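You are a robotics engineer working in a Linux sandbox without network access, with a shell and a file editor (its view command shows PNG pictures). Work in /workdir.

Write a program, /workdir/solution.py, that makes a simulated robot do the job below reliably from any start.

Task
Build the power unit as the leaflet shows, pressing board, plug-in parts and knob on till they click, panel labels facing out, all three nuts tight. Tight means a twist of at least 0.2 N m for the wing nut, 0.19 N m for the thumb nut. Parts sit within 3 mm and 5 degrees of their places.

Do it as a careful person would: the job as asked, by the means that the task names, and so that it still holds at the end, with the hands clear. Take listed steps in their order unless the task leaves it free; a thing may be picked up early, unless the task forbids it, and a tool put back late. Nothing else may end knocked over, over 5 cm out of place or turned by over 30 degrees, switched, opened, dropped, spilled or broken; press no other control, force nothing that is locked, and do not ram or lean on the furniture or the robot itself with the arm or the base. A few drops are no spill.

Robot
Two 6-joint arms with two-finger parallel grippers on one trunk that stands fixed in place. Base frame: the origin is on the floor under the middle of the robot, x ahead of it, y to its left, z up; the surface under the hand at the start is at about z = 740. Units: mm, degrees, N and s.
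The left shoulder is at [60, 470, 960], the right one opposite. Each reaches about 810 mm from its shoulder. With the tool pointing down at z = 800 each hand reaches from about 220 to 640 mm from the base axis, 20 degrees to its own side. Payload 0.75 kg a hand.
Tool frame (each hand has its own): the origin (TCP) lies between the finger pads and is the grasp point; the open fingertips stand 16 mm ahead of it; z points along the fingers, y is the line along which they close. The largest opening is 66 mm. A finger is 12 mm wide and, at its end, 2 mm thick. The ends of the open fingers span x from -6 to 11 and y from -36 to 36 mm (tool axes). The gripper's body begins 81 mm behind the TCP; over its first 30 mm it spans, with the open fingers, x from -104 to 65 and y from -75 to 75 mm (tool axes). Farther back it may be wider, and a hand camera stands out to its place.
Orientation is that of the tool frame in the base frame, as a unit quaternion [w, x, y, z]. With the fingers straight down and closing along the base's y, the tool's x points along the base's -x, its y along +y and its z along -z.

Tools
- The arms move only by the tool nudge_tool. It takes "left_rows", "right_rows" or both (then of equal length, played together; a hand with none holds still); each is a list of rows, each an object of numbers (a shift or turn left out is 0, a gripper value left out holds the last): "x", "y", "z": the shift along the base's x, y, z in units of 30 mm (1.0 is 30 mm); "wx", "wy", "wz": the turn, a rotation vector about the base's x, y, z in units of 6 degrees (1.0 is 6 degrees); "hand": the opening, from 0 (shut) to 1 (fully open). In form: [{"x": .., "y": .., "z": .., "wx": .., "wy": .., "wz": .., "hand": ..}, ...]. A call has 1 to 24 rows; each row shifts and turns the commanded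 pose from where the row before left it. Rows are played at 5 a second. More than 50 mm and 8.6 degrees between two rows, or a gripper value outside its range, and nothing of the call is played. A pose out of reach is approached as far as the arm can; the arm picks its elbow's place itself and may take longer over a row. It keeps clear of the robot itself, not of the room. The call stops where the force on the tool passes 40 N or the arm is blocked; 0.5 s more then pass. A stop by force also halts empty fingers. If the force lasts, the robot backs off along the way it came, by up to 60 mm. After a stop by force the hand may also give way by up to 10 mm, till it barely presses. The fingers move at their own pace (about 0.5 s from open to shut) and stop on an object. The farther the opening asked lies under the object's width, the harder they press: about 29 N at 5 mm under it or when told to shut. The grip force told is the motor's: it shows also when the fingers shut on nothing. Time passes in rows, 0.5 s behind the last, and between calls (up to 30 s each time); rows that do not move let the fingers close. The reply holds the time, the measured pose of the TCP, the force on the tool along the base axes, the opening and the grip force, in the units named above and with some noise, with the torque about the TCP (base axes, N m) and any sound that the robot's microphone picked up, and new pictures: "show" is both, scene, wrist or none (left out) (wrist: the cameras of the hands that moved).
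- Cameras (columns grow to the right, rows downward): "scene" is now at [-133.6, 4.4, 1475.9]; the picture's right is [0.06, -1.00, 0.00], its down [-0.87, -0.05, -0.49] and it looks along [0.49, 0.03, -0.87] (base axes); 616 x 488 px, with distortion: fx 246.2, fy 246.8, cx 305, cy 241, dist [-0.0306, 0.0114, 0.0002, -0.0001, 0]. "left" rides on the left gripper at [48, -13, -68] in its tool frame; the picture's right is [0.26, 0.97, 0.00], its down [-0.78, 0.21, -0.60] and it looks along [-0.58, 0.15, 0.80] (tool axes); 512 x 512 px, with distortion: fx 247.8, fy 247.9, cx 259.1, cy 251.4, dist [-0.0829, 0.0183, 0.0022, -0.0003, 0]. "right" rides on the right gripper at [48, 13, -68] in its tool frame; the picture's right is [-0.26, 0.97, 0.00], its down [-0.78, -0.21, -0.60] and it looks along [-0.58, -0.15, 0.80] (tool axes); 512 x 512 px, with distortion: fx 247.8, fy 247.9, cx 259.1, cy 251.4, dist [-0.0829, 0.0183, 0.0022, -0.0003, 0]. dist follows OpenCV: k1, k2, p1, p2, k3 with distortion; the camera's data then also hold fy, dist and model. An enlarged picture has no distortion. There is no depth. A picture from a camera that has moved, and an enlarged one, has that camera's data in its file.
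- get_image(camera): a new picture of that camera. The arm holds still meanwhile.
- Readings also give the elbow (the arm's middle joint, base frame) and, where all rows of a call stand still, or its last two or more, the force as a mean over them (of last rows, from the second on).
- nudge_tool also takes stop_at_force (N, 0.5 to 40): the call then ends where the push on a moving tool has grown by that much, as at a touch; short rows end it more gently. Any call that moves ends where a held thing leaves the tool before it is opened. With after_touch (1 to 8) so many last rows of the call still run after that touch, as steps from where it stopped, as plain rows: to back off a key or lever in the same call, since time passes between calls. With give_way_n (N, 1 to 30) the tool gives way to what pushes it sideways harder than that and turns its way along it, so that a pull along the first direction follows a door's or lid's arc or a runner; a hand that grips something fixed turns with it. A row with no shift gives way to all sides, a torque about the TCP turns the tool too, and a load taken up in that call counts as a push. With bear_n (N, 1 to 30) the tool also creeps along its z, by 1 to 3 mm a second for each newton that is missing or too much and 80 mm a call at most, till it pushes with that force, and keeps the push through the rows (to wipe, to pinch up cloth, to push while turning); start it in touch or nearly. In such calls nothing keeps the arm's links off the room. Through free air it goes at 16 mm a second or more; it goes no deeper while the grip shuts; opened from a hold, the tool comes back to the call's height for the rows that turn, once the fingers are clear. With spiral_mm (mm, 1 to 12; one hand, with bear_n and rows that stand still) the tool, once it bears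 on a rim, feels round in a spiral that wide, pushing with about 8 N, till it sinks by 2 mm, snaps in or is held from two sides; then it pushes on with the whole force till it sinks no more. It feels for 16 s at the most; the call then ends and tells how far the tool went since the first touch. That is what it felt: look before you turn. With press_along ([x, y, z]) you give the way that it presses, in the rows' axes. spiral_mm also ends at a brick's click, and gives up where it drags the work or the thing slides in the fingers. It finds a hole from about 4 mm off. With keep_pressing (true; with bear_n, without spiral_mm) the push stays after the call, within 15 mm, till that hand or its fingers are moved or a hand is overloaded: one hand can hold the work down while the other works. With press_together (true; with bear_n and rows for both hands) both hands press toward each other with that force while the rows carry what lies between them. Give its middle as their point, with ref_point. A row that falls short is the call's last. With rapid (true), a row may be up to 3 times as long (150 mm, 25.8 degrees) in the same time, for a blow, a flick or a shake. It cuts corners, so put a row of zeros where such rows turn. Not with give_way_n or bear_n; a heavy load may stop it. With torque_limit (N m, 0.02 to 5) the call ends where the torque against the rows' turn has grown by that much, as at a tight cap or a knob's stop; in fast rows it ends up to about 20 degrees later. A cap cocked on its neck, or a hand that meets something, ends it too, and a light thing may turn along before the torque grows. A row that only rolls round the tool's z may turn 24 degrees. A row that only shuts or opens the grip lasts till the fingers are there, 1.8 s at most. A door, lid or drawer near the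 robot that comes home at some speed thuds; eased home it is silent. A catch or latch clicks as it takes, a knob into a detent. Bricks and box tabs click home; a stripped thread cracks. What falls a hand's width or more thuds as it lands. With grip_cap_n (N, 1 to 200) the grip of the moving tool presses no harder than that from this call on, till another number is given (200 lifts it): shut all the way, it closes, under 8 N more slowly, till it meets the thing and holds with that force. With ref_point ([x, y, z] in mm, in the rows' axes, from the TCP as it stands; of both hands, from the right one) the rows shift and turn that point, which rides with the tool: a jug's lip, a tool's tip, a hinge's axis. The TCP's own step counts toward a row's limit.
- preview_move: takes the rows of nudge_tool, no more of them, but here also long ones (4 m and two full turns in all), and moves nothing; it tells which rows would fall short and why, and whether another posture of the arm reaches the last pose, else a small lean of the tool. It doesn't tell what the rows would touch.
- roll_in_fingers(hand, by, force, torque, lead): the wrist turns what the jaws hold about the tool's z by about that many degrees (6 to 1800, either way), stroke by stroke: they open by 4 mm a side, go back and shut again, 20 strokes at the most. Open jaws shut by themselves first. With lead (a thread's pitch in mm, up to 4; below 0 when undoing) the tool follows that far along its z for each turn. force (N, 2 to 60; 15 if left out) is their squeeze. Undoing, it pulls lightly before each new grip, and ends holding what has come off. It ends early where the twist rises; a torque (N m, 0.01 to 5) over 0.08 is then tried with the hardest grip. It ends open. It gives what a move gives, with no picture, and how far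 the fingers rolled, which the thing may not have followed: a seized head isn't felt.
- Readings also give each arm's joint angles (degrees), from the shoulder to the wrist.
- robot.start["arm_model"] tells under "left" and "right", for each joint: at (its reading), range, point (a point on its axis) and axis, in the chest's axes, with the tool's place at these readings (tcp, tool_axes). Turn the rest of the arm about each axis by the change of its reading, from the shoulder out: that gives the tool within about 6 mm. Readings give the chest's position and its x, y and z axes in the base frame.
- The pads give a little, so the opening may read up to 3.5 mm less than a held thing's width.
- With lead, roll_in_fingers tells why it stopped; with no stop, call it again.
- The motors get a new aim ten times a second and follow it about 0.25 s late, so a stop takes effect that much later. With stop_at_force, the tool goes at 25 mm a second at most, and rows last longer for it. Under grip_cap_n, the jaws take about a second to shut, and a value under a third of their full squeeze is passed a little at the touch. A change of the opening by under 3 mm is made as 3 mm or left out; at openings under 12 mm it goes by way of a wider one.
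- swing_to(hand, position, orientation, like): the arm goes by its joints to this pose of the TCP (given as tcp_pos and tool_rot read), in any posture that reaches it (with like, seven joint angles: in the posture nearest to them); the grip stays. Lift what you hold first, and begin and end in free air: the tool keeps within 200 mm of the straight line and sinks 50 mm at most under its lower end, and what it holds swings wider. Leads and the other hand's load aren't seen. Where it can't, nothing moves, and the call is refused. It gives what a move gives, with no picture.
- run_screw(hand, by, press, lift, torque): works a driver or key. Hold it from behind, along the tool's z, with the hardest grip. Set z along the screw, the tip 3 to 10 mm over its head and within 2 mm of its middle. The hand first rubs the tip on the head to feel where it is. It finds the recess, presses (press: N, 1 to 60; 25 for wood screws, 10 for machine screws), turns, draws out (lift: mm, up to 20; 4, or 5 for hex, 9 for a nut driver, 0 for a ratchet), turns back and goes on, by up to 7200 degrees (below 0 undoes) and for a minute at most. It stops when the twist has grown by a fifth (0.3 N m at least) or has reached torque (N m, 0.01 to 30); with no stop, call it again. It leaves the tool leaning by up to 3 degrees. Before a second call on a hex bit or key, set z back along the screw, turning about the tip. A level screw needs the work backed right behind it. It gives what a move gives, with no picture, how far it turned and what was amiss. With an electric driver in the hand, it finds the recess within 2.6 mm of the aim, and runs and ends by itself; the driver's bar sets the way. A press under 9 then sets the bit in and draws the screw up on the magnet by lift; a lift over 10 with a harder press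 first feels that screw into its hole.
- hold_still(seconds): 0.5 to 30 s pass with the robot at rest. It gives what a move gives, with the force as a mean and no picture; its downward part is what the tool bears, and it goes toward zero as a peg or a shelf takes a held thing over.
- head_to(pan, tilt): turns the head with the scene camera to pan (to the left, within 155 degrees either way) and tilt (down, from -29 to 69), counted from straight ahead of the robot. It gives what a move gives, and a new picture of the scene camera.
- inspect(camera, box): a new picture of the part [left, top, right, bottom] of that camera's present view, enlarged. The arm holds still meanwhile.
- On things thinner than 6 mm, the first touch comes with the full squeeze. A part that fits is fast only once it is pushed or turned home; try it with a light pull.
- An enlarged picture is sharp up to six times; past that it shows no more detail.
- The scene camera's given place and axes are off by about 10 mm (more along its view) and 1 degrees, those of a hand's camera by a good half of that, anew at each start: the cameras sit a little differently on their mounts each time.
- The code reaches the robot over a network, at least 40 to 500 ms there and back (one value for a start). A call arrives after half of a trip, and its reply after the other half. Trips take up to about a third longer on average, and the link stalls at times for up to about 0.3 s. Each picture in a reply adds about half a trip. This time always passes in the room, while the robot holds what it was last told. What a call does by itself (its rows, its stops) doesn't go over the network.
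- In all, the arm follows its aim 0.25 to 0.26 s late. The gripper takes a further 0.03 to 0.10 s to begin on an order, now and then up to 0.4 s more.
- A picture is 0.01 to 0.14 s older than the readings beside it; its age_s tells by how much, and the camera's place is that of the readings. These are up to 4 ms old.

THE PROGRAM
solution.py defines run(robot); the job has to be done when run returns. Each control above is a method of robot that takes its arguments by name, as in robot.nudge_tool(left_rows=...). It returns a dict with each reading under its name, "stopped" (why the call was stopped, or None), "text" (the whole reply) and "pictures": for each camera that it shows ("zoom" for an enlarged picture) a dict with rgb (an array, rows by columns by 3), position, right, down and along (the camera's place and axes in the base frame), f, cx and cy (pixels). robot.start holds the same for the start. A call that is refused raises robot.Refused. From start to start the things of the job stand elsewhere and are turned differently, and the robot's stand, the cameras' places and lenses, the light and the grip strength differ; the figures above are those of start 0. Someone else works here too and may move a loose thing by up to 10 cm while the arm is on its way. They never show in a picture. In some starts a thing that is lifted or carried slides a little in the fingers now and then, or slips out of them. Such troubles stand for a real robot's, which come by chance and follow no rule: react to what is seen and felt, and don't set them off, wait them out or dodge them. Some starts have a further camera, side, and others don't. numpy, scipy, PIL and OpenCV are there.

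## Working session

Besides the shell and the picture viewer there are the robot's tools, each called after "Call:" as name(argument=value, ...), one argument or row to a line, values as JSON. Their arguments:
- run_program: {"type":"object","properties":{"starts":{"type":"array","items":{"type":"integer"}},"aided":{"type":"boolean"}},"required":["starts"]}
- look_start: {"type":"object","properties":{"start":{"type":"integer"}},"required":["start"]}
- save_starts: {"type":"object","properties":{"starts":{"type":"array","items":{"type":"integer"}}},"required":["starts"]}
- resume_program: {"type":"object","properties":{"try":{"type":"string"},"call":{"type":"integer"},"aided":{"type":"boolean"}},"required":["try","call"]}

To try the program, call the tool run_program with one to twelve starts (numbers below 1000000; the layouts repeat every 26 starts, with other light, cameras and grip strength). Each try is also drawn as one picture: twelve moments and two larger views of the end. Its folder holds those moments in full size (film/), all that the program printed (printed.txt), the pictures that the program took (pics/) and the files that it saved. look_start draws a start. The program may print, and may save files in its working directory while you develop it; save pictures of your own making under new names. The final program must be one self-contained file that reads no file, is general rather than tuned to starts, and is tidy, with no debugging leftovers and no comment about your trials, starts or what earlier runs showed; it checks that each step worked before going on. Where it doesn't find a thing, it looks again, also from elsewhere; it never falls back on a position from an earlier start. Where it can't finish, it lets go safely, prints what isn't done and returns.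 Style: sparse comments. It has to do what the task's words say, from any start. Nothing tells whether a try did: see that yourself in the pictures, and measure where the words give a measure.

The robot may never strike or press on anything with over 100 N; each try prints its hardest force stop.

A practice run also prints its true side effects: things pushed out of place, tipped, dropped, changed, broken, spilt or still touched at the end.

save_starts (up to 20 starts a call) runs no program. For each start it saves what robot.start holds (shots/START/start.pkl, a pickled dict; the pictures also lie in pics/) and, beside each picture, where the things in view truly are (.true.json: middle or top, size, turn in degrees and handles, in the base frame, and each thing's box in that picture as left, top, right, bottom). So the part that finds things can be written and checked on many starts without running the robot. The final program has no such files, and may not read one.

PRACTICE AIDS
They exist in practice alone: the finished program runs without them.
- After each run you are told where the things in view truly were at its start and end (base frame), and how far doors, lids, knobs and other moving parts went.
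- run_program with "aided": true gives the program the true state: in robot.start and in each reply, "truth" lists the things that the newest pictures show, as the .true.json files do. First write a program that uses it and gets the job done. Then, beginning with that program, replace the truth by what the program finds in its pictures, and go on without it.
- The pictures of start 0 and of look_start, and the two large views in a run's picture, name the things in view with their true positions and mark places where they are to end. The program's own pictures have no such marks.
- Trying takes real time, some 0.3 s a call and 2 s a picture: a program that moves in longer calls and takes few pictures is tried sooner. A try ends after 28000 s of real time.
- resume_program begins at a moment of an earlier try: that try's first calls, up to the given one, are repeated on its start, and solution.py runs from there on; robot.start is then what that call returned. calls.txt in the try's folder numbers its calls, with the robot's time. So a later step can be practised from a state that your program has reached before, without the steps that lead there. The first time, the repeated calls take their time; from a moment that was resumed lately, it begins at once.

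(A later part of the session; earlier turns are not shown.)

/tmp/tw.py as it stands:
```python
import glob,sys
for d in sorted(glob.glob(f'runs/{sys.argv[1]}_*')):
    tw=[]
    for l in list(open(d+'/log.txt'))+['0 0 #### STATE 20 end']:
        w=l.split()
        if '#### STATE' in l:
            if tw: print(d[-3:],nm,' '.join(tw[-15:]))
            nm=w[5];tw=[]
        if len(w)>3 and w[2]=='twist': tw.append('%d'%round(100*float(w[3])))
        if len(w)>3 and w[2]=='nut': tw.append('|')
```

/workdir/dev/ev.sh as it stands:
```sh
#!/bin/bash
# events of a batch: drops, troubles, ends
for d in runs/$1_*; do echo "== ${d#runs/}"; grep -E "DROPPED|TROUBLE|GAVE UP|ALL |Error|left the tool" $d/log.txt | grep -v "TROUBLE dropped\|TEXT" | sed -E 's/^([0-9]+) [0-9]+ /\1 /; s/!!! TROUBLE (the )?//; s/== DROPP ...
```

Call:
run_program(
  starts=[375,381,390,391,393,395,396,397,398,399,400,403],
)

```text
start 375: the program ran to its end; ended at 2406 s after 1773 calls; force stops 0; side effects: none; picture: runs/055_start375/film.png
truly, at the start (base frame, mm): unit chassis middle [531.0, 207.0, 781.0], turned -89.0 degrees; white transformer seat middle [318.0, 391.0, 747.0], turned -90.0 degrees; ring transformer middle [373.0, 263.0, 755.0], turned -85.0 degrees; clamp disc middle [366.0, 153.0, 744.0], turned -71.0 degrees; case fan middle [574.0, -235.0, 765.0], turned -1.0 degrees; white front panel middle [540.0, 555.0, 775.0], turned -90.0 degrees; black rear panel middle [580.0, 555.0, 775.0], turned -90.0 degrees; unit lid middle [356.0, 594.0, 753.0], turned -90.0 degrees; main board middle [434.0, -177.0, 752.0], turned -177.0 degrees; blue capacitor middle [300.0, -140.0, 752.0], turned 76.0 degrees; blue capacitor middle [642.0, -227.0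, 752.0], turned -90.0 degrees; yellow choke middle [426.0, 10.0, 751.0], turned 152.0 degrees; red relay middle [310.0, -64.0, 751.0], turned 73.0 degrees; black heat sink middle [612.0, -122.0, 756.0], turned -93.0 degrees; white fuse middle [326.0, 25.0, 755.0], turned -90.0 degrees; white fuse middle [362.0, 25.0, 755.0], turned -90.0 degrees
truly, at the end (base frame, mm): unit chassis middle [478.0, 269.0, 781.0], turned -84.0 degrees; white front panel middle [417.0, 263.0, 777.0], turned -84.0 degrees; unit lid middle [492.0, 271.0, 821.0], turned -84.0 degrees; thumb nut middle [479.0, 396.0, 817.0], turned 56.0 degrees; thumb nut middle [504.0, 145.0, 817.0], turned 173.0 degrees; orange knob middle [452.0, 196.0, 822.0], turned -127.0 degrees; green terminal plug middle [401.0, 191.0, 758.0], turned -84.0 degrees

start 381: the program ran to its end; ended at 2589 s after 1896 calls; force stops 0; side effects: none; picture: runs/055_start381/film.png
truly, at the start (base frame, mm): unit chassis middle [483.0, 121.0, 781.0], turned -91.0 degrees; white transformer seat middle [318.0, 250.0, 747.0], turned -90.0 degrees; ring transformer middle [446.0, -118.0, 755.0], turned 24.0 degrees; clamp disc middle [297.0, 13.0, 744.0], turned 175.0 degrees; case fan middle [498.0, -370.0, 765.0], turned -140.0 degrees; white front panel middle [540.0, 405.0, 775.0], turned -90.0 degrees; black rear panel middle [580.0, 405.0, 775.0], turned -90.0 degrees; unit lid middle [413.0, 511.0, 753.0], turned -89.0 degrees; main board middle [582.0, -124.0, 752.0], turned -106.0 degrees; blue capacitor middle [641.0, 27.0, 752.0], turned -98.0 degrees; blue capacitor middle [370.0, -435.0, 752.0], turned -67.0 degrees; yellow choke middle [410.0, -316.0, 751.0], turned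 -124.0 degrees; red relay middle [284.0, -180.0, 751.0], turned 85.0 degrees; black heat sink middle [361.0, -241.0, 756.0], turned -152.0 degrees; white fuse middle [326.0, -125.0, 755.0], turned -90.0 degrees; white fuse middle [362.0, -125.0, 755.0], turned -90.0 degrees
truly, at the end (base frame, mm): unit chassis middle [378.0, 193.0, 781.0], turned -74.0 degrees; white front panel middle [319.0, 177.0, 777.0], turned -74.0 degrees; unit lid middle [391.0, 196.0, 821.0], turned -74.0 degrees; thumb nut middle [357.0, 318.0, 817.0], turned -70.0 degrees; thumb nut middle [426.0, 76.0, 817.0], turned -42.0 degrees; orange knob middle [364.0, 116.0, 822.0], turned 33.0 degrees; green terminal plug middle [316.0, 103.0, 758.0], turned -74.0 degrees

start 390: the program ran to its end; ended at 2194 s after 1664 calls; force stops 0; side effects: none; picture: runs/055_start390/film.png
truly, at the start (base frame, mm): unit chassis middle [487.0, 263.0, 781.0], turned -96.0 degrees; white transformer seat middle [270.0, 414.0, 747.0], turned -168.0 degrees; ring transformer middle [315.0, 256.0, 755.0], turned -89.0 degrees; clamp disc middle [353.0, -60.0, 744.0], turned 168.0 degrees; case fan middle [296.0, -135.0, 765.0], turned -46.0 degrees; white front panel middle [490.0, 555.0, 775.0], turned -90.0 degrees; black rear panel middle [530.0, 555.0, 775.0], turned -90.0 degrees; unit lid middle [346.0, 636.0, 753.0], turned -79.0 degrees; main board middle [530.0, 7.0, 752.0], turned -87.0 degrees; blue capacitor middle [426.0, 49.0, 752.0], turned 85.0 degrees; blue capacitor middle [465.0, -241.0, 752.0], turned 132.0 degrees; yellow choke middle [353.0, -271.0, 751.0], turned 86.0 degrees; red relay middle [572.0, -174.0, 751.0], turned 159.0 degrees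; black heat sink middle [398.0, -164.0, 756.0], turned 60.0 degrees; white fuse middle [276.0, 25.0, 755.0], turned -90.0 degrees; white fuse middle [312.0, 25.0, 755.0], turned -90.0 degrees
truly, at the end (base frame, mm): unit chassis middle [484.0, 265.0, 781.0], turned -95.0 degrees; white front panel middle [423.0, 271.0, 777.0], turned -96.0 degrees; unit lid middle [499.0, 263.0, 821.0], turned -95.0 degrees; thumb nut middle [486.0, 138.0, 817.0], turned 16.0 degrees; thumb nut middle [510.0, 389.0, 817.0], turned 43.0 degrees; orange knob middle [444.0, 198.0, 822.0], turned -173.0 degrees; green terminal plug middle [394.0, 203.0, 758.0], turned -95.0 degrees

start 391: the program ran to its end; ended at 2507 s after 1923 calls; force stops 0; side effects: none; picture: runs/055_start391/film.png
truly, at the start (base frame, mm): unit chassis middle [435.0, 113.0, 781.0], turned -93.0 degrees; white transformer seat middle [272.0, 227.0, 747.0], turned 21.0 degrees; ring transformer middle [590.0, 285.0, 755.0], turned 113.0 degrees; clamp disc middle [261.0, -9.0, 744.0], turned 97.0 degrees; case fan middle [512.0, -414.0, 765.0], turned -19.0 degrees; white front panel middle [490.0, 405.0, 775.0], turned -90.0 degrees; black rear panel middle [530.0, 405.0, 775.0], turned -90.0 degrees; unit lid middle [333.0, 426.0, 753.0], turned -91.0 degrees; main board middle [528.0, -149.0, 752.0], turned 31.0 degrees; blue capacitor middle [590.0, 140.0, 752.0], turned 117.0 degrees; blue capacitor middle [257.0, 132.0, 752.0], turned 141.0 degrees; yellow choke middle [239.0, -233.0, 751.0], turned -81.0 degrees; red relay middle [336.0, -290.0, 751.0], turned -131.0 degrees; black heat sink middle [271.0, -359.0, 756.0], turned -137.0 degrees; white fuse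 middle [276.0, -125.0, 755.0], turned -90.0 degrees; white fuse middle [312.0, -125.0, 755.0], turned -90.0 degrees
truly, at the end (base frame, mm): unit chassis middle [360.0, 79.0, 781.0], turned -79.0 degrees; white transformer seat middle [391.0, 167.0, 753.0], turned 18.0 degrees; ring transformer middle [392.0, 167.0, 764.0], turned 95.0 degrees; clamp disc middle [392.0, 167.0, 783.0], turned 83.0 degrees; case fan middle [319.0, 153.0, 771.0], turned -79.0 degrees; white front panel middle [300.0, 69.0, 777.0], turned -79.0 degrees; black rear panel middle [448.0, 98.0, 777.0], turned -79.0 degrees; unit lid middle [375.0, 82.0, 821.0], turned -79.0 degrees; main board middle [382.0, 43.0, 764.0], turned -79.0 degrees; blue capacitor middle [374.0, 92.0, 776.0], turned -79.0 degrees; blue capacitor middle [411.0, 100.0, 776.0], turned -79.0 degrees; yellow choke middle [335.0, 83.0, 765.0], turned -79.0 degrees; red relay middle [339.0, 41.0, 770.0], turned -79.0 degrees; black heat sink middle [427.0, 17.0, 770.0], turned -78.0 degrees; white fuse middle [351.0, -7.0, 766.0], turned -79.0 degrees; white fuse middle [382.0, 0.0, 766.0], turned 101.0 degrees

start 393: the program ran to its end; ended at 2283 s after 1826 calls; force stops 0; side effects: none; picture: runs/055_start393/film.png
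truly, at the start (base frame, mm): unit chassis middle [448.0, 90.0, 781.0], turned -91.0 degrees; white transformer seat middle [299.0, 203.0, 747.0], turned -74.0 degrees; ring transformer middle [263.0, 105.0, 755.0], turned 6.0 degrees; clamp disc middle [288.0, 17.0, 744.0], turned 101.0 degrees; case fan middle [635.0, -119.0, 765.0], turned 110.0 degrees; white front panel middle [490.0, 405.0, 775.0], turned -90.0 degrees; black rear panel middle [530.0, 405.0, 775.0], turned -90.0 degrees; unit lid middle [346.0, 428.0, 753.0], turned 74.0 degrees; main board middle [515.0, -145.0, 752.0], turned -90.0 degrees; blue capacitor middle [412.0, -129.0, 752.0], turned 130.0 degrees; blue capacitor middle [653.0, -293.0, 752.0], turned -66.0 degrees; yellow choke middle [358.0, -324.0, 751.0], turned -69.0 degrees; red relay middle [498.0, -388.0, 751.0], turned -78.0 degrees; black heat sink middle [502.0, -320.0, 756.0], turned -93.0 degrees; white fuse middle [276.0, -125.0, 755.0], turned -90.0 degrees; white fuse middle [312.0, -125.0, 755.0], turned -90.0 degrees
truly, at the end (base frame, mm): unit chassis middle [364.0, 122.0, 781.0], turned -97.0 degrees; white front panel middle [304.0, 131.0, 777.0], turned -97.0 degrees; unit lid middle [378.0, 119.0, 821.0], turned -97.0 degrees; thumb nut middle [361.0, -5.0, 817.0], turned 115.0 degrees; thumb nut middle [394.0, 245.0, 817.0], turned 146.0 degrees; orange knob middle [322.0, 56.0, 822.0], turned 71.0 degrees; green terminal plug middle [272.0, 64.0, 758.0], turned -97.0 degrees

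start 395: the program ran to its end; ended at 3331 s after 2208 calls; force stops 0; side effects: none; picture: runs/055_start395/film.png
truly, at the start (base frame, mm): unit chassis middle [592.0, 146.0, 781.0], turned 99.0 degrees; white transformer seat middle [365.0, 280.0, 747.0], turned -98.0 degrees; ring transformer middle [417.0, 108.0, 755.0], turned -58.0 degrees; clamp disc middle [508.0, -133.0, 744.0], turned 85.0 degrees; case fan middle [383.0, -162.0, 765.0], turned -42.0 degrees; white front panel middle [590.0, 455.0, 775.0], turned -90.0 degrees; black rear panel middle [630.0, 455.0, 775.0], turned -90.0 degrees; unit lid middle [440.0, 475.0, 753.0], turned 88.0 degrees; main board middle [631.0, -112.0, 752.0], turned -83.0 degrees; blue capacitor middle [390.0, -280.0, 752.0], turned 151.0 degrees; blue capacitor middle [437.0, -334.0, 752.0], turned -165.0 degrees; yellow choke middle [473.0, -41.0, 751.0], turned -140.0 degrees; red relay middle [362.0, 28.0, 751.0], turned -75.0 degrees; black heat sink middle [691.0, -235.0, 756.0], turned -164.0 degrees; white fuse middle [376.0, -75.0, 755.0], turned -90.0 degrees; white fuse middle [412.0, -75.0, 755.0], turned -90.0 degrees
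truly, at the end (base frame, mm): unit chassis middle [447.0, 214.0, 781.0], turned 98.0 degrees; black rear panel middle [359.0, 200.0, 777.0], turned 98.0 degrees; unit lid middle [434.0, 211.0, 821.0], turned 98.0 degrees; thumb nut middle [415.0, 336.0, 817.0], turned 113.0 degrees; thumb nut middle [452.0, 87.0, 817.0], turned -8.0 degrees; orange knob middle [471.0, 287.0, 822.0], turned 111.0 degrees

start 396: the program ran to its end; ended at 4198 s after 2454 calls; force stops 0; side effects: none; picture: runs/055_start396/film.png
truly, at the start (base frame, mm): unit chassis middle [430.0, 217.0, 781.0], turned -87.0 degrees; white transformer seat middle [262.0, 315.0, 747.0], turned -96.0 degrees; ring transformer middle [260.0, 193.0, 755.0], turned -24.0 degrees; clamp disc middle [251.0, 54.0, 744.0], turned 158.0 degrees; case fan middle [474.0, -262.0, 765.0], turned -120.0 degrees; white front panel middle [490.0, 505.0, 775.0], turned -90.0 degrees; black rear panel middle [530.0, 505.0, 775.0], turned -90.0 degrees; unit lid middle [324.0, 518.0, 753.0], turned 78.0 degrees; main board middle [667.0, -115.0, 752.0], turned -125.0 degrees; blue capacitor middle [584.0, 140.0, 752.0], turned -42.0 degrees; blue capacitor middle [232.0, -268.0, 752.0], turned 34.0 degrees; yellow choke middle [465.0, -47.0, 751.0], turned -101.0 degrees; red relay middle [554.0, -301.0, 751.0], turned 89.0 degrees; black heat sink middle [602.0, 61.0, 756.0], turned 83.0 degrees; white fuse middle [276.0, -25.0, 755.0], turned -90.0 degrees; white fuse middle [312.0, -25.0, 755.0], turned -90.0 degrees
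truly, at the end (base frame, mm): unit chassis middle [423.0, 223.0, 781.0], turned -85.0 degrees; ring transformer middle [465.0, 307.0, 764.0], turned -70.0 degrees; case fan middle [391.0, 300.0, 771.0], turned -85.0 degrees; white front panel middle [363.0, 216.0, 777.0], turned -85.0 degrees; unit lid middle [437.0, 225.0, 821.0], turned -85.0 degrees; main board middle [441.0, 184.0, 764.0], turned -85.0 degrees; black heat sink middle [484.0, 154.0, 770.0], turned 96.0 degrees; thumb nut middle [426.0, 349.0, 823.0], turned -46.0 degrees; thumb nut middle [248.0, -173.0, 747.0], turned -178.0 degrees; orange knob middle [396.0, 151.0, 822.0], turned -43.0 degrees; green terminal plug middle [346.0, 145.0, 758.0], turned -85.0 degrees
Stopped, because the thumb nut is not to be found. Not done: thumb nut, thumb nut

start 397: the program ran to its end; ended at 2340 s after 1768 calls; force stops 0; side effects: none; picture: runs/055_start397/film.png
truly, at the start (base frame, mm): unit chassis middle [438.0, 223.0, 781.0], turned -87.0 degrees; white transformer seat middle [249.0, 164.0, 747.0], turned -131.0 degrees; ring transformer middle [593.0, 172.0, 755.0], turned -14.0 degrees; clamp disc middle [375.0, -117.0, 744.0], turned -115.0 degrees; case fan middle [601.0, -194.0, 765.0], turned 45.0 degrees; white front panel middle [490.0, 505.0, 775.0], turned -90.0 degrees; black rear panel middle [530.0, 505.0, 775.0], turned -90.0 degrees; unit lid middle [332.0, 577.0, 753.0], turned -88.0 degrees; main board middle [552.0, -21.0, 752.0], turned 95.0 degrees; blue capacitor middle [259.0, 96.0, 752.0], turned -2.0 degrees; blue capacitor middle [273.0, 240.0, 752.0], turned 16.0 degrees; yellow choke middle [373.0, 12.0, 751.0], turned 78.0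 degrees; red relay middle [285.0, -115.0, 751.0], turned 20.0 degrees; black heat sink middle [404.0, -294.0, 756.0], turned 12.0 degrees; white fuse middle [276.0, -25.0, 755.0], turned -90.0 degrees; white fuse middle [312.0, -25.0, 755.0], turned -90.0 degrees
truly, at the end (base frame, mm): unit chassis middle [437.0, 224.0, 781.0], turned -87.0 degrees; ring transformer middle [481.0, 306.0, 764.0], turned 158.0 degrees; white front panel middle [376.0, 220.0, 777.0], turned -87.0 degrees; unit lid middle [451.0, 225.0, 821.0], turned -87.0 degrees; main board middle [453.0, 185.0, 764.0], turned -87.0 degrees; thumb nut middle [444.0, 351.0, 817.0], turned 69.0 degrees; thumb nut middle [457.0, 99.0, 817.0], turned 128.0 degrees; orange knob middle [407.0, 153.0, 822.0], turned 50.0 degrees; green terminal plug middle [357.0, 150.0, 758.0], turned -87.0 degrees

start 398: the program ran to its end; ended at 2238 s after 1723 calls; force stops 0; side effects: none; picture: runs/055_start398/film.png
truly, at the start (base frame, mm): unit chassis middle [441.0, 311.0, 781.0], turned -87.0 degrees; white transformer seat middle [274.0, 412.0, 747.0], turned -23.0 degrees; ring transformer middle [256.0, 318.0, 755.0], turned -91.0 degrees; clamp disc middle [256.0, 212.0, 744.0], turned -78.0 degrees; case fan middle [455.0, -231.0, 765.0], turned -39.0 degrees; white front panel middle [490.0, 605.0, 775.0], turned -90.0 degrees; black rear panel middle [530.0, 605.0, 775.0], turned -90.0 degrees; unit lid middle [368.0, 636.0, 753.0], turned -96.0 degrees; main board middle [544.0, 71.0, 752.0], turned -83.0 degrees; blue capacitor middle [589.0, 294.0, 752.0], turned -141.0 degrees; blue capacitor middle [387.0, 48.0, 752.0], turned -7.0 degrees; yellow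 choke middle [582.0, -65.0, 751.0], turned 65.0 degrees; red relay middle [286.0, -169.0, 751.0], turned 116.0 degrees; black heat sink middle [649.0, -62.0, 756.0], turned 53.0 degrees; white fuse middle [276.0, 75.0, 755.0], turned -90.0 degrees; white fuse middle [312.0, 75.0, 755.0], turned -90.0 degrees
truly, at the end (base frame, mm): unit chassis middle [439.0, 312.0, 781.0], turned -86.0 degrees; white front panel middle [379.0, 307.0, 777.0], turned -86.0 degrees; unit lid middle [454.0, 313.0, 821.0], turned -86.0 degrees; main board middle [456.0, 273.0, 764.0], turned -86.0 degrees; thumb nut middle [461.0, 187.0, 817.0], turned -173.0 degrees; thumb nut middle [445.0, 438.0, 817.0], turned -137.0 degrees; orange knob middle [410.0, 240.0, 822.0], turned -25.0 degrees; green terminal plug middle [360.0, 236.0, 758.0], turned -86.0 degrees

start 399: the program ran to its end; ended at 2944 s after 1924 calls; force stops 0; side effects: none; picture: runs/055_start399/film.png
truly, at the start (base frame, mm): unit chassis middle [496.0, 50.0, 781.0], turned -90.0 degrees; white transformer seat middle [318.0, 218.0, 747.0], turned 15.0 degrees; ring transformer middle [335.0, 76.0, 755.0], turned -90.0 degrees; clamp disc middle [354.0, 1.0, 744.0], turned -142.0 degrees; case fan middle [591.0, -356.0, 765.0], turned 67.0 degrees; white front panel middle [540.0, 355.0, 775.0], turned -90.0 degrees; black rear panel middle [580.0, 355.0, 775.0], turned -90.0 degrees; unit lid middle [377.0, 469.0, 753.0], turned 99.0 degrees; main board middle [587.0, -203.0, 752.0], turned -92.0 degrees; blue capacitor middle [501.0, -333.0, 752.0], turned 150.0 degrees; blue capacitor middle [463.0, -403.0, 752.0], turned -163.0 degrees; yellow choke middle [655.0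, -58.0, 751.0], turned -50.0 degrees; red relay middle [291.0, -238.0, 751.0], turned -99.0 degrees; black heat sink middle [750.0, -315.0, 756.0], turned 137.0 degrees; white fuse middle [326.0, -175.0, 755.0], turned -90.0 degrees; white fuse middle [362.0, -175.0, 755.0], turned -90.0 degrees
truly, at the end (base frame, mm): unit chassis middle [415.0, 182.0, 781.0], turned -77.0 degrees; unit lid middle [429.0, 185.0, 821.0], turned -77.0 degrees; thumb nut middle [458.0, 62.0, 817.0], turned -46.0 degrees

start 400: the program ran to its end; ended at 2840 s after 2103 calls; force stops 0; side effects: none; picture: runs/055_start400/film.png
truly, at the start (base frame, mm): unit chassis middle [443.0, 122.0, 781.0], turned -90.0 degrees; white transformer seat middle [277.0, 231.0, 747.0], turned 6.0 degrees; ring transformer middle [267.0, 122.0, 755.0], turned 108.0 degrees; clamp disc middle [295.0, 39.0, 744.0], turned -174.0 degrees; case fan middle [328.0, -214.0, 765.0], turned -7.0 degrees; white front panel middle [490.0, 405.0, 775.0], turned -90.0 degrees; black rear panel middle [530.0, 405.0, 775.0], turned -90.0 degrees; unit lid middle [335.0, 429.0, 753.0], turned -77.0 degrees; main board middle [477.0, -141.0, 752.0], turned -92.0 degrees; blue capacitor middle [299.0, -43.0, 752.0], turned -16.0 degrees; blue capacitor middle [597.0, -44.0, 752.0], turned 21.0 degrees; yellow choke middle [278.0, -304.0, 751.0], turned 66.0 degrees; red relay middle [536.0, -321.0, 751.0], turned -102.0 degrees; black heat sink middle [609.0, -257.0, 756.0], turned -92.0 degrees; white fuse middle [276.0, -125.0, 755.0], turned -90.0 degrees; white fuse middle [312.0, -125.0, 755.0], turned -90.0 degrees
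truly, at the end (base frame, mm): unit chassis middle [367.0, 165.0, 781.0], turned -70.0 degrees; case fan middle [315.0, 231.0, 771.0], turned -70.0 degrees; white front panel middle [310.0, 143.0, 777.0], turned -70.0 degrees; unit lid middle [380.0, 169.0, 821.0], turned -70.0 degrees; main board middle [394.0, 133.0, 764.0], turned -69.0 degrees; red relay middle [353.0, 123.0, 770.0], turned -69.0 degrees; black heat sink middle [444.0, 115.0, 770.0], turned 111.0 degrees; thumb nut middle [337.0, 288.0, 817.0], turned 53.0 degrees; thumb nut middle [424.0, 52.0, 817.0], turned -66.0 degrees; orange knob middle [360.0, 87.0, 822.0], turned 22.0 degrees; green terminal plug middle [313.0, 71.0, 758.0], turned -70.0 degrees

start 403: the program ran to its end; ended at 2690 s after 1982 calls; force stops 0; side effects: none; picture: runs/055_start403/film.png
truly, at the start (base frame, mm): unit chassis middle [562.0, 141.0, 781.0], turned -96.0 degrees; white transformer seat middle [369.0, 273.0, 747.0], turned -96.0 degrees; ring transformer middle [381.0, 171.0, 755.0], turned -111.0 degrees; clamp disc middle [395.0, 65.0, 744.0], turned -84.0 degrees; case fan middle [451.0, -237.0, 765.0], turned 143.0 degrees; white front panel middle [590.0, 455.0, 775.0], turned -90.0 degrees; black rear panel middle [630.0, 455.0, 775.0], turned -90.0 degrees; unit lid middle [446.0, 471.0, 753.0], turned -77.0 degrees; main board middle [640.0, -93.0, 752.0], turned -92.0 degrees; blue capacitor middle [524.0, -197.0, 752.0], turned 62.0 degrees; blue capacitor middle [483.0, -330.0, 752.0], turned 10.0 degrees; yellow choke middle [382.0, -178.0, 751.0], turned 122.0 degrees; red relay middle [357.0, -299.0, 751.0], turned 42.0 degrees; black heat sink middle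 [679.0, -244.0, 756.0], turned -149.0 degrees; white fuse middle [376.0, -75.0, 755.0], turned -90.0 degrees; white fuse middle [412.0, -75.0, 755.0], turned -90.0 degrees
truly, at the end (base frame, mm): unit chassis middle [403.0, 176.0, 781.0], turned -80.0 degrees; black rear panel middle [492.0, 191.0, 777.0], turned -80.0 degrees; unit lid middle [417.0, 178.0, 821.0], turned -80.0 degrees; thumb nut middle [439.0, 54.0, 817.0], turned 101.0 degrees; orange knob middle [382.0, 101.0, 822.0], turned 83.0 degrees
```

```bash
cd /workdir; bash dev/ev.sh 055; python3 /tmp/tw.py 055; cat dev/sheets.py
```

```text
== 055_start375
1773 ALL OVER;
== 055_start381
671 a poor grip on the capacitor;675 no way to grip the capacitor and bring it there;1896 ALL OVER;
== 055_start390
1664 ALL OVER;
== 055_start391
1923 ALL OVER;
== 055_start393
193 wing nut is not where it was;1826 ALL OVER;
== 055_start395
200 transformer is not where it was;1254 fan is not where it was;1455 left the held thing left the tool;1607 left the held thing left the tool;2208 ALL OVER;
== 055_start396
782 fingers do not get down round the heat sink;1182 lid is not where it was;1314 thumb nut does not sit right;1318 thumb nut is not where it was;1415 thumb nut is not to be found;1512 thumb nut is not to be found;1600 thumb nut is not to be found;1706 thumb nut is not to be found;1795 thumb nut is not to be found;1894 thumb nut is not to be found;1990 thumb nut is not to be found;2089 thumb nut is not to be found;2177 thumb nut is not to be found;2266 thumb nut is not to be found;2355 thumb nut is not to be found;2452 thumb nut is not to be found;2454 ALL OVER;
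== 055_start397
654 capacitor is not where it was;1768 ALL OVER;
== 055_start398
726 heat sink is not where it was;1723 ALL OVER;
== 055_start399
661 capacitor is not where it was;1924 ALL OVER;
== 055_start400
764 capacitor is not where it was;2103 ALL OVER;
== 055_start403
138 fingers do not get down round the board;304 fingers do not get down round the wing nut;1982 ALL OVER;
375 wing 0 -4 2 3 | 3 1 -4 4 3 8 16 24 22 30
375 thumb 4 -4 1 2 0 -1 -1 -3 -5 1 3 16 19 24 30
375 thumb -4 -1 -3 -3 3 2 1 1 -1 16 20 25 25 21 16
381 wing -4 4 | 8 2 -6 -4 4 -8 15 22 22 25 27 36
381 thumb 7 -3 6 -3 2 7 3 5 5 17 8 16 10 26 30
381 thumb 1 -3 4 5 0 0 -1 3 -2 2 2 21 26 22 18
390 wing -4 3 4 -3 | -3 -3 -1 -12 -2 -14 6 21 22 35
390 thumb -3 1 -3 -2 -1 -4 -1 -1 1 -5 4 0 -3 7 28
390 thumb -1 2 1 1 0 0 -2 0 3 -5 -6 -7 -4 17 29
391 wing 4 4 7 3 | -1 -2 3 -4 3 0 14 18 23 31
391 thumb -6 -5 -2 -1 2 4 -4 2 6 5 -4 -1 4 22 31
391 thumb 0 2 1 -4 -1 1 3 0 0 1 -1 3 17 23 31
393 wing 5 3 3 6 | -6 -3 1 2 4 5 16 25 25 29
393 thumb -12 -3 -5 4 7 19 | 8 7 13 24 20 22 24 13
393 thumb -2 1 5 -3 1 -3 -4 -6 16 17 24 25 23 20 14
395 wing 0 1 | 1 3 1 3 -1 -6 11 16 16 17 20 29
395 thumb 0 -5 -7 -5 -8 1 0 15 11 16 12 17 20 26 27
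395 thumb -9 -6 -7 0 5 2 4 7 5 8 13 20 22 23 32
396 wing -5 3 | -3 4 0 3 2 0 15 15 23 27 21 34
397 wing 3 -8 0 | 3 -1 0 1 9 0 11 20 16 17 29
397 thumb -6 -4 -1 -1 5 -3 -2 5 -1 -1 16 8 8 17 28
397 thumb -2 3 1 3 0 3 -1 4 -4 16 6 10 21 21 30
398 wing -1 3 1 3 -5 | -9 -6 -9 0 8 -6 8 25 31
398 thumb 3 3 3 0 6 1 5 -3 -9 -12 -5 -8 -9 4 27
398 thumb -4 -5 -5 -7 1 1 -5 4 15 7 3 16 18 17 30
399 wing 3 3 -1 | -1 -1 -2 -2 10 1 5 14 27 26 34
399 thumb -6 3 5 18 23 25 24 | 15 0 11 19 26 26 19
399 thumb -4 2 -3 -4 0 -3 -1 -4 -5 15 24 26 23 19 16
400 wing -1 | -5 3 0 0 11 7 10 15 18 12 25 24 33
400 thumb -1 -2 -3 -3 -8 2 2 10 13 7 15 20 20 21 29
400 thumb -1 -2 -5 0 22 25 16 | 14 -1 15 25 22 21 15
403 wing 3 0 0 2 | -3 1 -2 -5 16 11 11 8 1 32
403 thumb 3 5 0 6 7 16 4 14 16 | 14 12 15 19 30
403 thumb 1 0 1 9 11 21 22 | 15 2 16 26 27 25 15
import sys,glob,cv2,os;sys.path.insert(0,'/workdir/dev')
from vis import *
sz=int(sys.argv[1]);ims=[]
for a in sys.argv[2:]:
    if 'start' in a: d=sorted(glob.glob(f'/workdir/runs/*{a}'))[-1];N=sorted(int(os.path.basename(f)[:-4]) for f in glob.glob(d+'/v/*.pkl'));continue
    raw=a[0]=='r';a=a.lstrip('r');lo,hi=map(int,(a+'-'+a).split('-')[:2])
    for n in N:
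        if lo<=n<=hi:
            if os.path.exists(f'{d}/v/{n}.jpg') and not raw: ims.append(cv2.imread(f'{d}/v/{n}.jpg')[...,::-1])
            else: im=bright(cv2.imdecode(pickle.load(open(f'{d}/v/{n}.pkl','rb'))['jpg'],1),.9);cv2.putText(im,str(n),(3,20),0,.7,(255,255,0),2);ims.append(im)
save('c1',grid(ims,min(len(ims),1600//sz),(sz,sz)));print(len(ims))
```

```bash
cd /workdir && awk '$1>=1270 && $1<=1345' runs/055_start396/log.txt | cut -c1-200 | head -50; ls runs/055_start396/v | grep -E "^13[01].\.(jpg|pkl)" | tr '\n' ' '; python3 dev/sheets.py 400 055_start396 1296-1319
```

```text
1275 1630 press 12 [0.4 -0.3 2.2 0.1 -0.2 -0.3] [-3.5 3.2 4.0]
1276 1632   TEXT heard: snap
1276 1632 press 18 [0.3 -0.1 0.9 0.3 -0.1 -0.3] [0.7 -0.5 6.9]
1280 1636 unit 0.85 395 [0.3 0.1 0.1 -0.0 -0.0 0.1]
1281 1636 sight knob 0.61 0.87 517 [0.1 -0.1 -0.8 -0.0 0.1 -0.5]
1281 1636 check [0.0 -0.2 0.0 0.1 0.8 -0.6] heard: snap
1281 1636 #### STATE 18 thumb nut
1281 1636 == pick thumb nut 0.01 left 25.50 0.81
1283 1638 sight thumb nut 0.83 0.70 480 [0.4 0.0 -0.6 0.1 0.1 6.5]
1287 1643 at [-0.3 0.5 -0.5 0.0 -0.1 0.1]
1288 1644 grip 24.00 30.90
1290 1645 held 0.87 553 [0.1 0.2 -0.3 0.1 0.3 -0.0] 24.00
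1290 1645 put 0.01 True [430.8 347.8 810.5]
1292 1649 held 0.61 562 [0.0 0.0 0.0 0.0 -0.0 -0.0] 24.00
1293 1649 unit 0.88 123 [-0.9 -0.1 -0.0 0.1 0.1 -0.0]
1296 1652 held 0.56 562 [0.0 0.0 -0.0 0.0 -0.0 -0.0] 24.00
1297 1652 unit 0.95 86 [-0.1 -0.1 0.2 -0.1 0.2 -0.0]
1298 1654 at [0.5 -0.3 0.2 -0.0 -0.3 0.6]
1300 1655 sunk [-0.1 0.0 11.8 -0.0 -0.2 0.7]
1301 1658 wiggled [0.4 -0.7 9.5 -0.0 -0.4 0.2]
1309 1665 sunk [3.1 -0.9 -4.8 -0.4 -1.2 0.4]
1313 1669 unit 0.19 107 [0.8 -1.9 -1.3 0.0 0.1 -0.1]
1314 1669 sight thumb nut 0.14 0.72 473 [0.8 -5.7 -0.3 -0.1 -0.3 89.8]
1314 1669 !!! TROUBLE the thumb nut does not sit right
1316 1672 == pick thumb nut 0.11 left 25.50 1.57
1318 1673 sight thumb nut 0.17 0.84 364 [-4.5 15.7 12.4 90.8 -17.6 -35.3]
1318 1673 !!! TROUBLE the thumb nut is not where it was
1326 1687 search thumb nut [(0.15, 437, 427, 753), (0.09, 433, 405, 753)]
1333 1701 search thumb nut [(0.57, 491, 394, 743), (0.0, 357, 329, 753)]
1342 1719 examine thumb nut 0.06 [490.3 399.6 742.7] [0.0 0.0 10.0]
1313.jpg 1313.pkl 1314.jpg 1314.pkl 1318.jpg 1318.pkl 5
```

View /workdir/pics/c1.png

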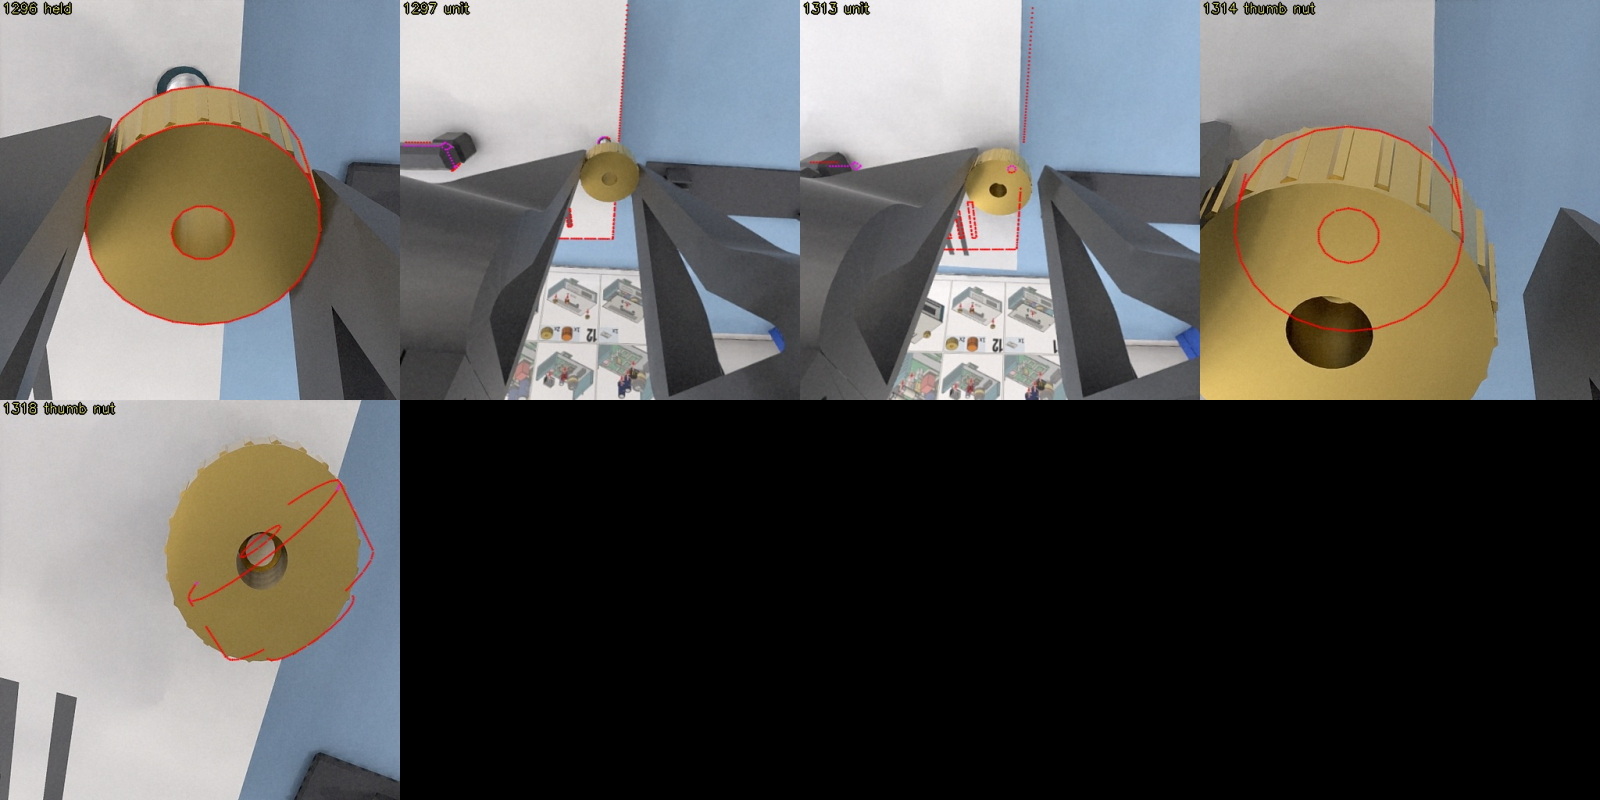

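```bash
cd /workdir && awk '$1>=1298 && $1<=1318' runs/055_start396/trace.txt | cut -c1-220; cat dev/harness.py | head -60
```

```text
1298 l 2 [-1.6 -1.1 -7.0] [429.5 347.3 831.8] [-18.9 18.0 109.0 1.0 50.4 -6.8] [1.3 0.0 2.8] 24.0
1299 l 1 [-0.0 -0.0 -3.0] [428.7 347.7 828.6] [-18.9 18.3 109.3 1.0 49.9 -6.8] [2.7 0.2 6.3] 24.0
1300 l 1 [-0.0 -0.0 -3.0] [428.9 347.7 828.4] [-18.9 18.3 109.3 1.0 49.8 -6.9] [-0.2 0.5 13.9] 24.0
1301 l 13 [0.7 1.2 2.5] [429.4 347.0 826.2] [-19.0 18.6 109.4 1.1 49.3 -6.6] [1.9 -0.2 -0.5] 24.0
1302 l 1 [-0.0 -0.0 -3.0] [429.4 347.0 825.7] [-19.0 18.6 109.5 1.1 49.1 -6.7] [3.3 -1.2 3.3] 24.0
1303 l 1 [-0.0 -0.0 -3.0] [429.2 347.1 823.3] [-19.0 18.8 109.8 1.1 48.5 -6.7] [3.8 -0.7 3.1] 24.0
1304 l 1 [-0.0 -0.0 -3.0] [429.5 347.4 822.2] [-19.0 19.0 109.8 1.1 48.3 -6.7] [0.6 -0.3 9.7] 23.8
1305 l 1 [-0.0 -0.0 -3.0] [429.7 347.4 821.9] [-19.0 19.0 109.8 1.1 48.2 -6.7] [-4.0 1.2 17.5] 24.0
1306 l 1 [-0.0 -0.0 -3.0] [430.7 347.1 819.1] [-18.9 19.3 109.9 1.1 47.5 -6.7] [-2.6 1.7 17.3] 24.0
1307 l 1 [-0.0 -0.0 -3.0] [431.0 347.0 817.1] [-18.9 19.5 110.1 1.1 46.9 -6.7] [-1.9 1.6 17.9] 24.0
1308 l 1 [-0.0 -0.0 -3.0] [431.6 346.8 814.9] [-18.9 19.8 110.1 1.0 46.6 -6.7] [-1.7 0.4 17.4] 23.8
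1309 l 1 [-0.0 -0.0 -3.0] [432.0 346.8 811.8] [-18.9 20.2 110.3 1.0 45.9 -6.6] [-0.5 0.2 16.6] 22.8
1310 l 2 [5.4 -1.8 14.0] [432.0 346.8 812.0] [-18.9 20.2 110.3 1.1 45.9 -6.7] [-0.7 0.1 4.6] 22.8
1311 l 2 [0.0 0.0 0.0] [432.5 350.2 812.1] [-18.5 20.2 110.3 1.4 46.1 -6.6] [0.2 0.9 4.8] 30.5
1312 l 4 [2.4 1.4 42.6] [424.7 343.6 834.5] [-19.7 17.9 108.6 1.0 52.1 -6.9] [4.6 -5.2 -23.4] 31.5
1315 l 2 [-2.5 2.3 -6.4] [424.6 343.7 834.5] [-19.7 17.9 108.6 1.0 52.1 -6.8] [9.0 -6.5 -19.3] 31.5
1316 l 2 [2.3 -1.2 17.8] [422.2 342.8 843.1] [-19.9 16.9 108.1 0.9 54.0 -6.6] [5.3 -7.9 -26.1] 31.8
1317 l 4 [14.2 8.7 -2.5] [447.0 357.0 865.3] [-17.1 14.8 106.4 1.8 53.0 -21.4] [-6.4 2.2 0.9] 55.8
# dev harness: logging + overlays. exec'd by solution.py
exec(open('/workdir/dev/env.py').read())
import traceback,re
LOG=open('log.txt','w',buffering=1);NOW=[0,0];os.makedirs('v',exist_ok=True)
def fmt(a):
    if isinstance(a,(float,np.floating)): return '%.2f'%a
    if isinstance(a,np.ndarray): return '['+' '.join('%.1f'%x for x in a.ravel())+']'
    return str(a)
def log(*a): print('%d %.0f'%tuple(NOW),*map(fmt,a),file=LOG)
TRUTH=open('truth.pkl','wb')
class Spy:
    def __init__(s,r): s.r=r;s.start=r.start;s.Refused=r.Refused;s.truth=None;s.start['pictures']={h:(s.start.get('pictures') or {}).get(h) or r.get_image(camera=h)['pictures'][h] for h in SHOULDERS}
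    def __getattr__(s,n):
        def f(**k):
            x=getattr(s.r,n)(**k);NOW[0]+=1;NOW[1]=x.get('time',NOW[1])
            if x.get('truth') and n=='get_image': pickle.dump((NOW[0],x['truth']),TRUTH);TRUTH.flush()
            t=[l for l in x['text'].split('\n') if l and not re.match(r'(time|stops so far|chest|head pan|(left|right)(_\w+|_joint angles|_mean force| joints allow.*):)',l)]
            if n in('inspect','get_image'): t=[l for l in t if 'heard' in l]
            if t: log('  TEXT',' | '.join(t)[:400])
            return x
        return f
_pic=Arm.picture
def pic(s,box=None):
    v=_pic(s,box);v.n=NOW[0];pickle.dump(packview(v),open(f'v/{v.n}.pkl','wb'));return v
Arm.picture=pic
TR=open('trace.txt','w',buffering=1);_nudge=Arm.nudge
def nudge(s,steps,*a,**k):
    try: _nudge(s,steps,*a,**k)
    finally: print(NOW[0],s.side[0],len(steps),fmt(np.sum(steps,0)[:3]),fmt(apply(s.tool,PAD)),fmt(s.q/DEG),fmt(np.array(s.reply[s.side+'_ft_force'])),s.width,file=TR)
Arm.nudge=nudge
def snap(view,bodies,others,text):
    nm={id(s):n for n,s in SHAPES.items()};pickle.dump(dict(text=text,pose=view.pose,tool=view.tool,name=nm.get(id(bodies[0][0])),T=bodies[0][1],others=[(nm[id(s)],T) for s,T in others]),open(f'v/{view.n}.fit','wb'))
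    cv2.imwrite(f'v/{view.n}.jpg',lab(draw(view,bodies,[*others,*view.hand]),f'{view.n} {text}')[...,::-1])
def note(*a): log(*a)
def dump(H,i):
    W=H.world;pickle.dump(dict(i=i,arms=[(a.kin.mount,a.kin.errors,a.aim,a.balance,a.lens,a.bench_tint) for a in H.arms],leaflet=W.leaflet,free=W.free,
      things=[(t.name,t.local,t.host and W.things.index(t.host),t.votes) for t in W.things]),open(f'state{NOW[0]}.pkl','wb'));log('#### STATE',i,STEPS[i].part if i<len(STEPS) else '')
def checkpoint(J): dump(J.hands,len(STEPS)-len(J.sites))
def restore(H,path):
    d=pickle.load(open(path,'rb'));W=H.world;W.leaflet,W.free=d['leaflet'],d['free'];W.things=[Thing(*t[:2]) for t in d['things']];NOW[0]=int(path.split('state')[-1][:-4])
    for t,(_,_,h,v) in zip(W.things,d['things']): t.host,t.votes=None if h is None else W.things[h],v
    for a,x in zip(H.arms,d['arms']): a.kin.mount,a.kin.errors,a.aim,a.balance,a.lens,a.bench_tint=(*x,np.array([.23,0]))[:6]
    return d['i']
TRIES=5
```

```bash
cd /workdir && cat dev/env.py | cut -c1-330; cat dev/go.sh; ls runs/055_start396/ | tr '\n' ' '; grep -n "" runs/055_start396/calls.txt | sed -n '1279,1283p;1313,1320p' | cut -c1-100
```

```text
import glob,pickle,json,sys,time
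for _f in sorted(glob.glob('/workdir/src/*.py')): exec(compile(open(_f).read(),_f,'exec'))
sys.path.insert(0,'/workdir/dev')
from vis import stitch,save,grid,bright,plot
np.set_printoptions(precision=2,suppress=True,linewidth=200)
def draw(view,bodies,others=(),im=None,k=1,g=.7,col=None):
    if im is None: im=cv2.resize(bright(view.rgb,g),None,fx=k,fy=k,interpolation=cv2.INTER_CUBIC)
    for i,(s,T) in enumerate(bodies):
        if len(s.a)==0: continue
        o=Outline(view,s,T,[b for j,b in enumerate(bodies) if j!=i]+list(others),2500)
        if not len(o): continue
        for p,sg in zip(o.place(T)[0],o.signed):
            cv2.circle(im,tuple(int(x) for x in ((p+.5)*k-.5)*16),10,col or ((255,0,0) if sg else (255,0,255)),-1,cv2.LINE_AA,4)
    return im
def lab(im,t):
    im=np.ascontiguousarray(im);cv2.putText(im,str(t),(3,16),0,.55,(0,0,0),4);cv2.putText(im,str(t),(3,16),0,.55,(255,255,0),1);return im
def ortho(views,poses,x0,x1,y0,y1,z,k=6,step=10,g=.8):
    Y,X=np.mgrid[y1:y0:-1/k,x0:x1:1/k];ims=[]
    for v,T in zip(views,poses):
        uv=v.project(apply(T,np.stack([X,Y,X*0+z],-1))).astype(np.float32)
        im=cv2.remap(v.rgb,uv[...,0],uv[...,1],cv2.INTER_CUBIC).astype(np.float32);im[~v.inside(uv)]=np.nan;ims.append(im)
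    im=bright(np.nan_to_num(np.nanmedian(ims,0) if len(ims)>1 else ims[0]),g)
    for x in np.arange(np.ceil(x0/step)*step,x1,step):
        cv2.putText(im,'%g'%x,(int((x-x0)*k)-8,12),0,.4,(255,255,0),1)
        for y in np.arange(np.ceil(y0/step)*step,y1,step):
            cv2.drawMarker(im,(int(round((x-x0)*k)),int(round((y1-y)*k))),(255,0,0),0,5);cv2.putText(im,'%g'%y,(0,int((y1-y)*k)+4),0,.4,(255,255,0),1)
    return im
def tune(make,P,free,views,poses,priors=None,others=None,it=(4,3,2.5,2.5),sig=1.5):
    """fit shape parameters and one pose per view"""
    P=dict(P);poses=list(poses);p0=list(poses);P0=dict(P)
    for width in it:
        sh=make(P);alt=[make({**P,k:P[k]+.01}) for k in free];n=len(free);N=n+6*len(views)
        H=np.zeros((N,N));g=np.zeros(N);sc=[]
        H[:n,:n]=np.eye(n)/sig**2;g[:n]=[(P0[k]-P[k])/sig**2 for k in free]
        for i,(v,T) in enumerate(zip(views,poses)):
            o=Outline(v,sh,T,others[i] if others else getattr(v,'hand',()),2500);s=slice(n+6*i,n+6*i+6)
            pr=spread(30,30,10,10) if priors is None else priors
            H[s,s]+=pr;g[s]+=pr@offset(T,p0[i])
            if len(o)<10: continue
            e,st,J=o.match(T,int(width+1),1,.7*width);A=np.zeros((len(e),N));A[:,s]=J
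            for j,a in enumerate(alt):
                dp=((a.a-sh.a)[o.edge]*(1-o.along[:,None])+(a.b-sh.b)[o.edge]*o.along[:,None])/.01
                A[:,j]=((dp@T[:3,:3].T)*J[:,:3]).sum(1)
            w=o.weight*st/(1+(e/(.5*width))**2)**2*.3
            H+=(A*w[:,None]).T@A;g+=A.T@(w*e);sc.append(o.weight@(st/(1+(e/1.5)**4))/o.weight.sum())
        d=np.linalg.solve(H,g)
        for j,k in enumerate(free): P[k]+=d[j]
        poses=[moved(T,d[n+6*i:n+6*i+6]) for i,T in enumerate(poses)]
    sd=np.sqrt(np.diag(np.linalg.inv(H)))
    print('scores',np.array(sc));print(', '.join(f'{k}={P[k]:.2f}'+('?' if sd[j]>.3 else '') for j,k in enumerate(free)))
    return P,poses
def truth(s):
    T={}
    for t in json.load(open(f'/workdir/shots/{s}/pics/000_scene.true.json'))['things']: T[t['name']+('2' if t['name'] in T else '')]=t
    return T
def readpose(r,h):
    q=r[h+'_tool_rot'];T=shift(r[h+'_tcp_pos']);T[:3,:3]=Rotation.from_quat([*q[1:],q[0]]).as_matrix();return T
class FakeArm:
    def __init__(s,side): s.balance=np.ones(3);s.side=side;s.kin=Kinematics(side);s.shoulder=shift(SHOULDERS[side])
    locate=Arm.locate
def mkview(l,A):
    v=View.__new__(View);v.rgb=cv2.imdecode(l['jpg'],1);v.f,v.c,v.read,v.q,v.width=l['f'],l['c'],l['read'],l['q'],l['width']
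    v.size=np.array(v.rgb.shape[1::-1]);v.blurred={};v.shape=v.codes=None;v.arm=A[l['side']];return v.arm.locate(v)
def packview(v,**k): return dict(side=v.arm.side,jpg=cv2.imencode('.png',v.rgb)[1],f=v.f,c=v.c,read=v.read,q=v.q,width=v.width,**k)
def survey_data(s):
    L=pickle.load(open(glob.glob(f'/workdir/runs/01[78]_start{s}/log.pkl')[0],'rb'));A={h:FakeArm(h) for h in SHOULDERS}
    try:
        for h,(m,e) in pickle.load(open(f'/workdir/dev/cal{s}.pkl','rb')).items(): A[h].kin.mount,A[h].kin.errors=m,e
    except FileNotFoundError: pass
    return A,[mkview(l,A) for l in L]
U=np.array([1,1,1,57.3,57.3,57.3])
def closeups():
    L,C=pickle.load(open('/workdir/runs/019_start18/log.pkl','rb'));A={h:FakeArm(h) for h in SHOULDERS};Z={}
    for h,(m,e) in C.items(): A[h].kin.mount,A[h].kin.errors=m,e
    for l in L: v=mkview(l,A);v.P=l.get('P');Z.setdefault(l['tag'],[]).append(v)
    return A,Z
def run_views(suffix,lo=0,hi=55,A=None):
    d=sorted(glob.glob(f'/workdir/runs/*{suffix}'))[-1];A=A or {h:FakeArm(h) for h in SHOULDERS};V=[]
    for n in sorted(int(os.path.basename(f)[:-4]) for f in glob.glob(d+'/v/*.pkl')):
        if lo<=n<=hi: V.append(mkview(pickle.load(open(f'{d}/v/{n}.pkl','rb')),A));V[-1].n=n
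    return A,V
NOTES=[]
def note(*a): NOTES.extend(a)
def log(*a): pass
def snap(*a): pass
def load_world(s,A=None):
    C,TH,lf,fr=pickle.load(open(f'/workdir/dev/W{s}.pkl','rb'));A=A or [FakeArm(h) for h in SHOULDERS]
    for a in A: a.kin.mount,a.kin.errors=C[a.side]
    W=World(A);W.things=[Thing(n,T) for n,T in TH];W.leaflet,W.free=lf,fr;return W
def checkpoint(*a): pass
def state(path):
    "arms and world as dumped in runs/PATH.pkl"
    d=pickle.load(open(f'/workdir/runs/{path}.pkl','rb'));A={h:FakeArm(h) for h in SHOULDERS};W=World(list(A.values()));W.leaflet,W.free=d['leaflet'],d['free'];W.things=[Thing(*t[:2]) for t in d['things']]
    for t,(_,_,h,v) in zip(W.things,d['things']): t.host,t.votes=None if h is None else W.things[h],v
    for a,x in zip(A.values(),d['arms']): a.kin.mount,a.kin.errors,a.aim,a.balance,a.lens,a.bench_tint=(*x,np.array([.23,0]))[:6]
    return A,W
def wrap(a): return (a+np.pi)%(2*np.pi)-np.pi
def fitview(run,n,A):
    "view n of a run with the fit that was logged for it"
    d=f'/workdir/runs/{run}/v/{n}';v=mkview(pickle.load(open(d+'.pkl','rb')),A);F=pickle.load(open(d+'.fit','rb'));v.pose=F['pose'];v.n=n
    return v,F['T'],[(SHAPES[k],T) for k,T in F['others']],F
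#!/bin/bash
# go.sh [STATEFILE|-] 'python list of step numbers (i0 = the state's)' [code before]
cat > /workdir/solution.py <<EOT
exec(open('/workdir/dev/harness.py').read())
def run(robot):
  try:
    J=Job(Spy(robot));H=J.hands;W=J.world
    i0=(W.survey() or 0) if '$1'=='-' else restore(H,'/workdir/runs/$1.pkl')
    $3
    for i in ${2:-range(i0,20)}:
        J.sites=STEPS[i:];dump(H,i);J.build(STEPS[i])
    dump(H,i+1);J.retire();log('ALL DONE')
  except Exception: log(traceback.format_exc())
EOT
calls.txt film film.png log.txt pics printed.txt solution.py state101.pkl state1035.pkl state1089.pkl state1136.pkl state1178.pkl state1231.pkl state1281.pkl state165.pkl state212.pkl state245.pkl state56.pkl state576.pkl state636.pkl state715.pkl state775.pkl state813.pkl state885.pkl state926.pkl state959.pkl trace.txt truth.pkl v 1279:1279 1635.8 s nudge_tool
1280:1280 1635.9 s get_image
1281:1281 1636.1 s inspect
1282:1282 1638.2 s nudge_tool
1283:1283 1638.3 s inspect
1313:1313 1668.7 s get_image
1314:1314 1669.0 s inspect
1315:1315 1670.6 s nudge_tool
1316:1316 1671.6 s nudge_tool
1317:1317 1673.2 s nudge_tool
1318:1318 1673.3 s inspect
1319:1319 1674.7 s nudge_tool
1320:1320 1676.6 s nudge_tool
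```

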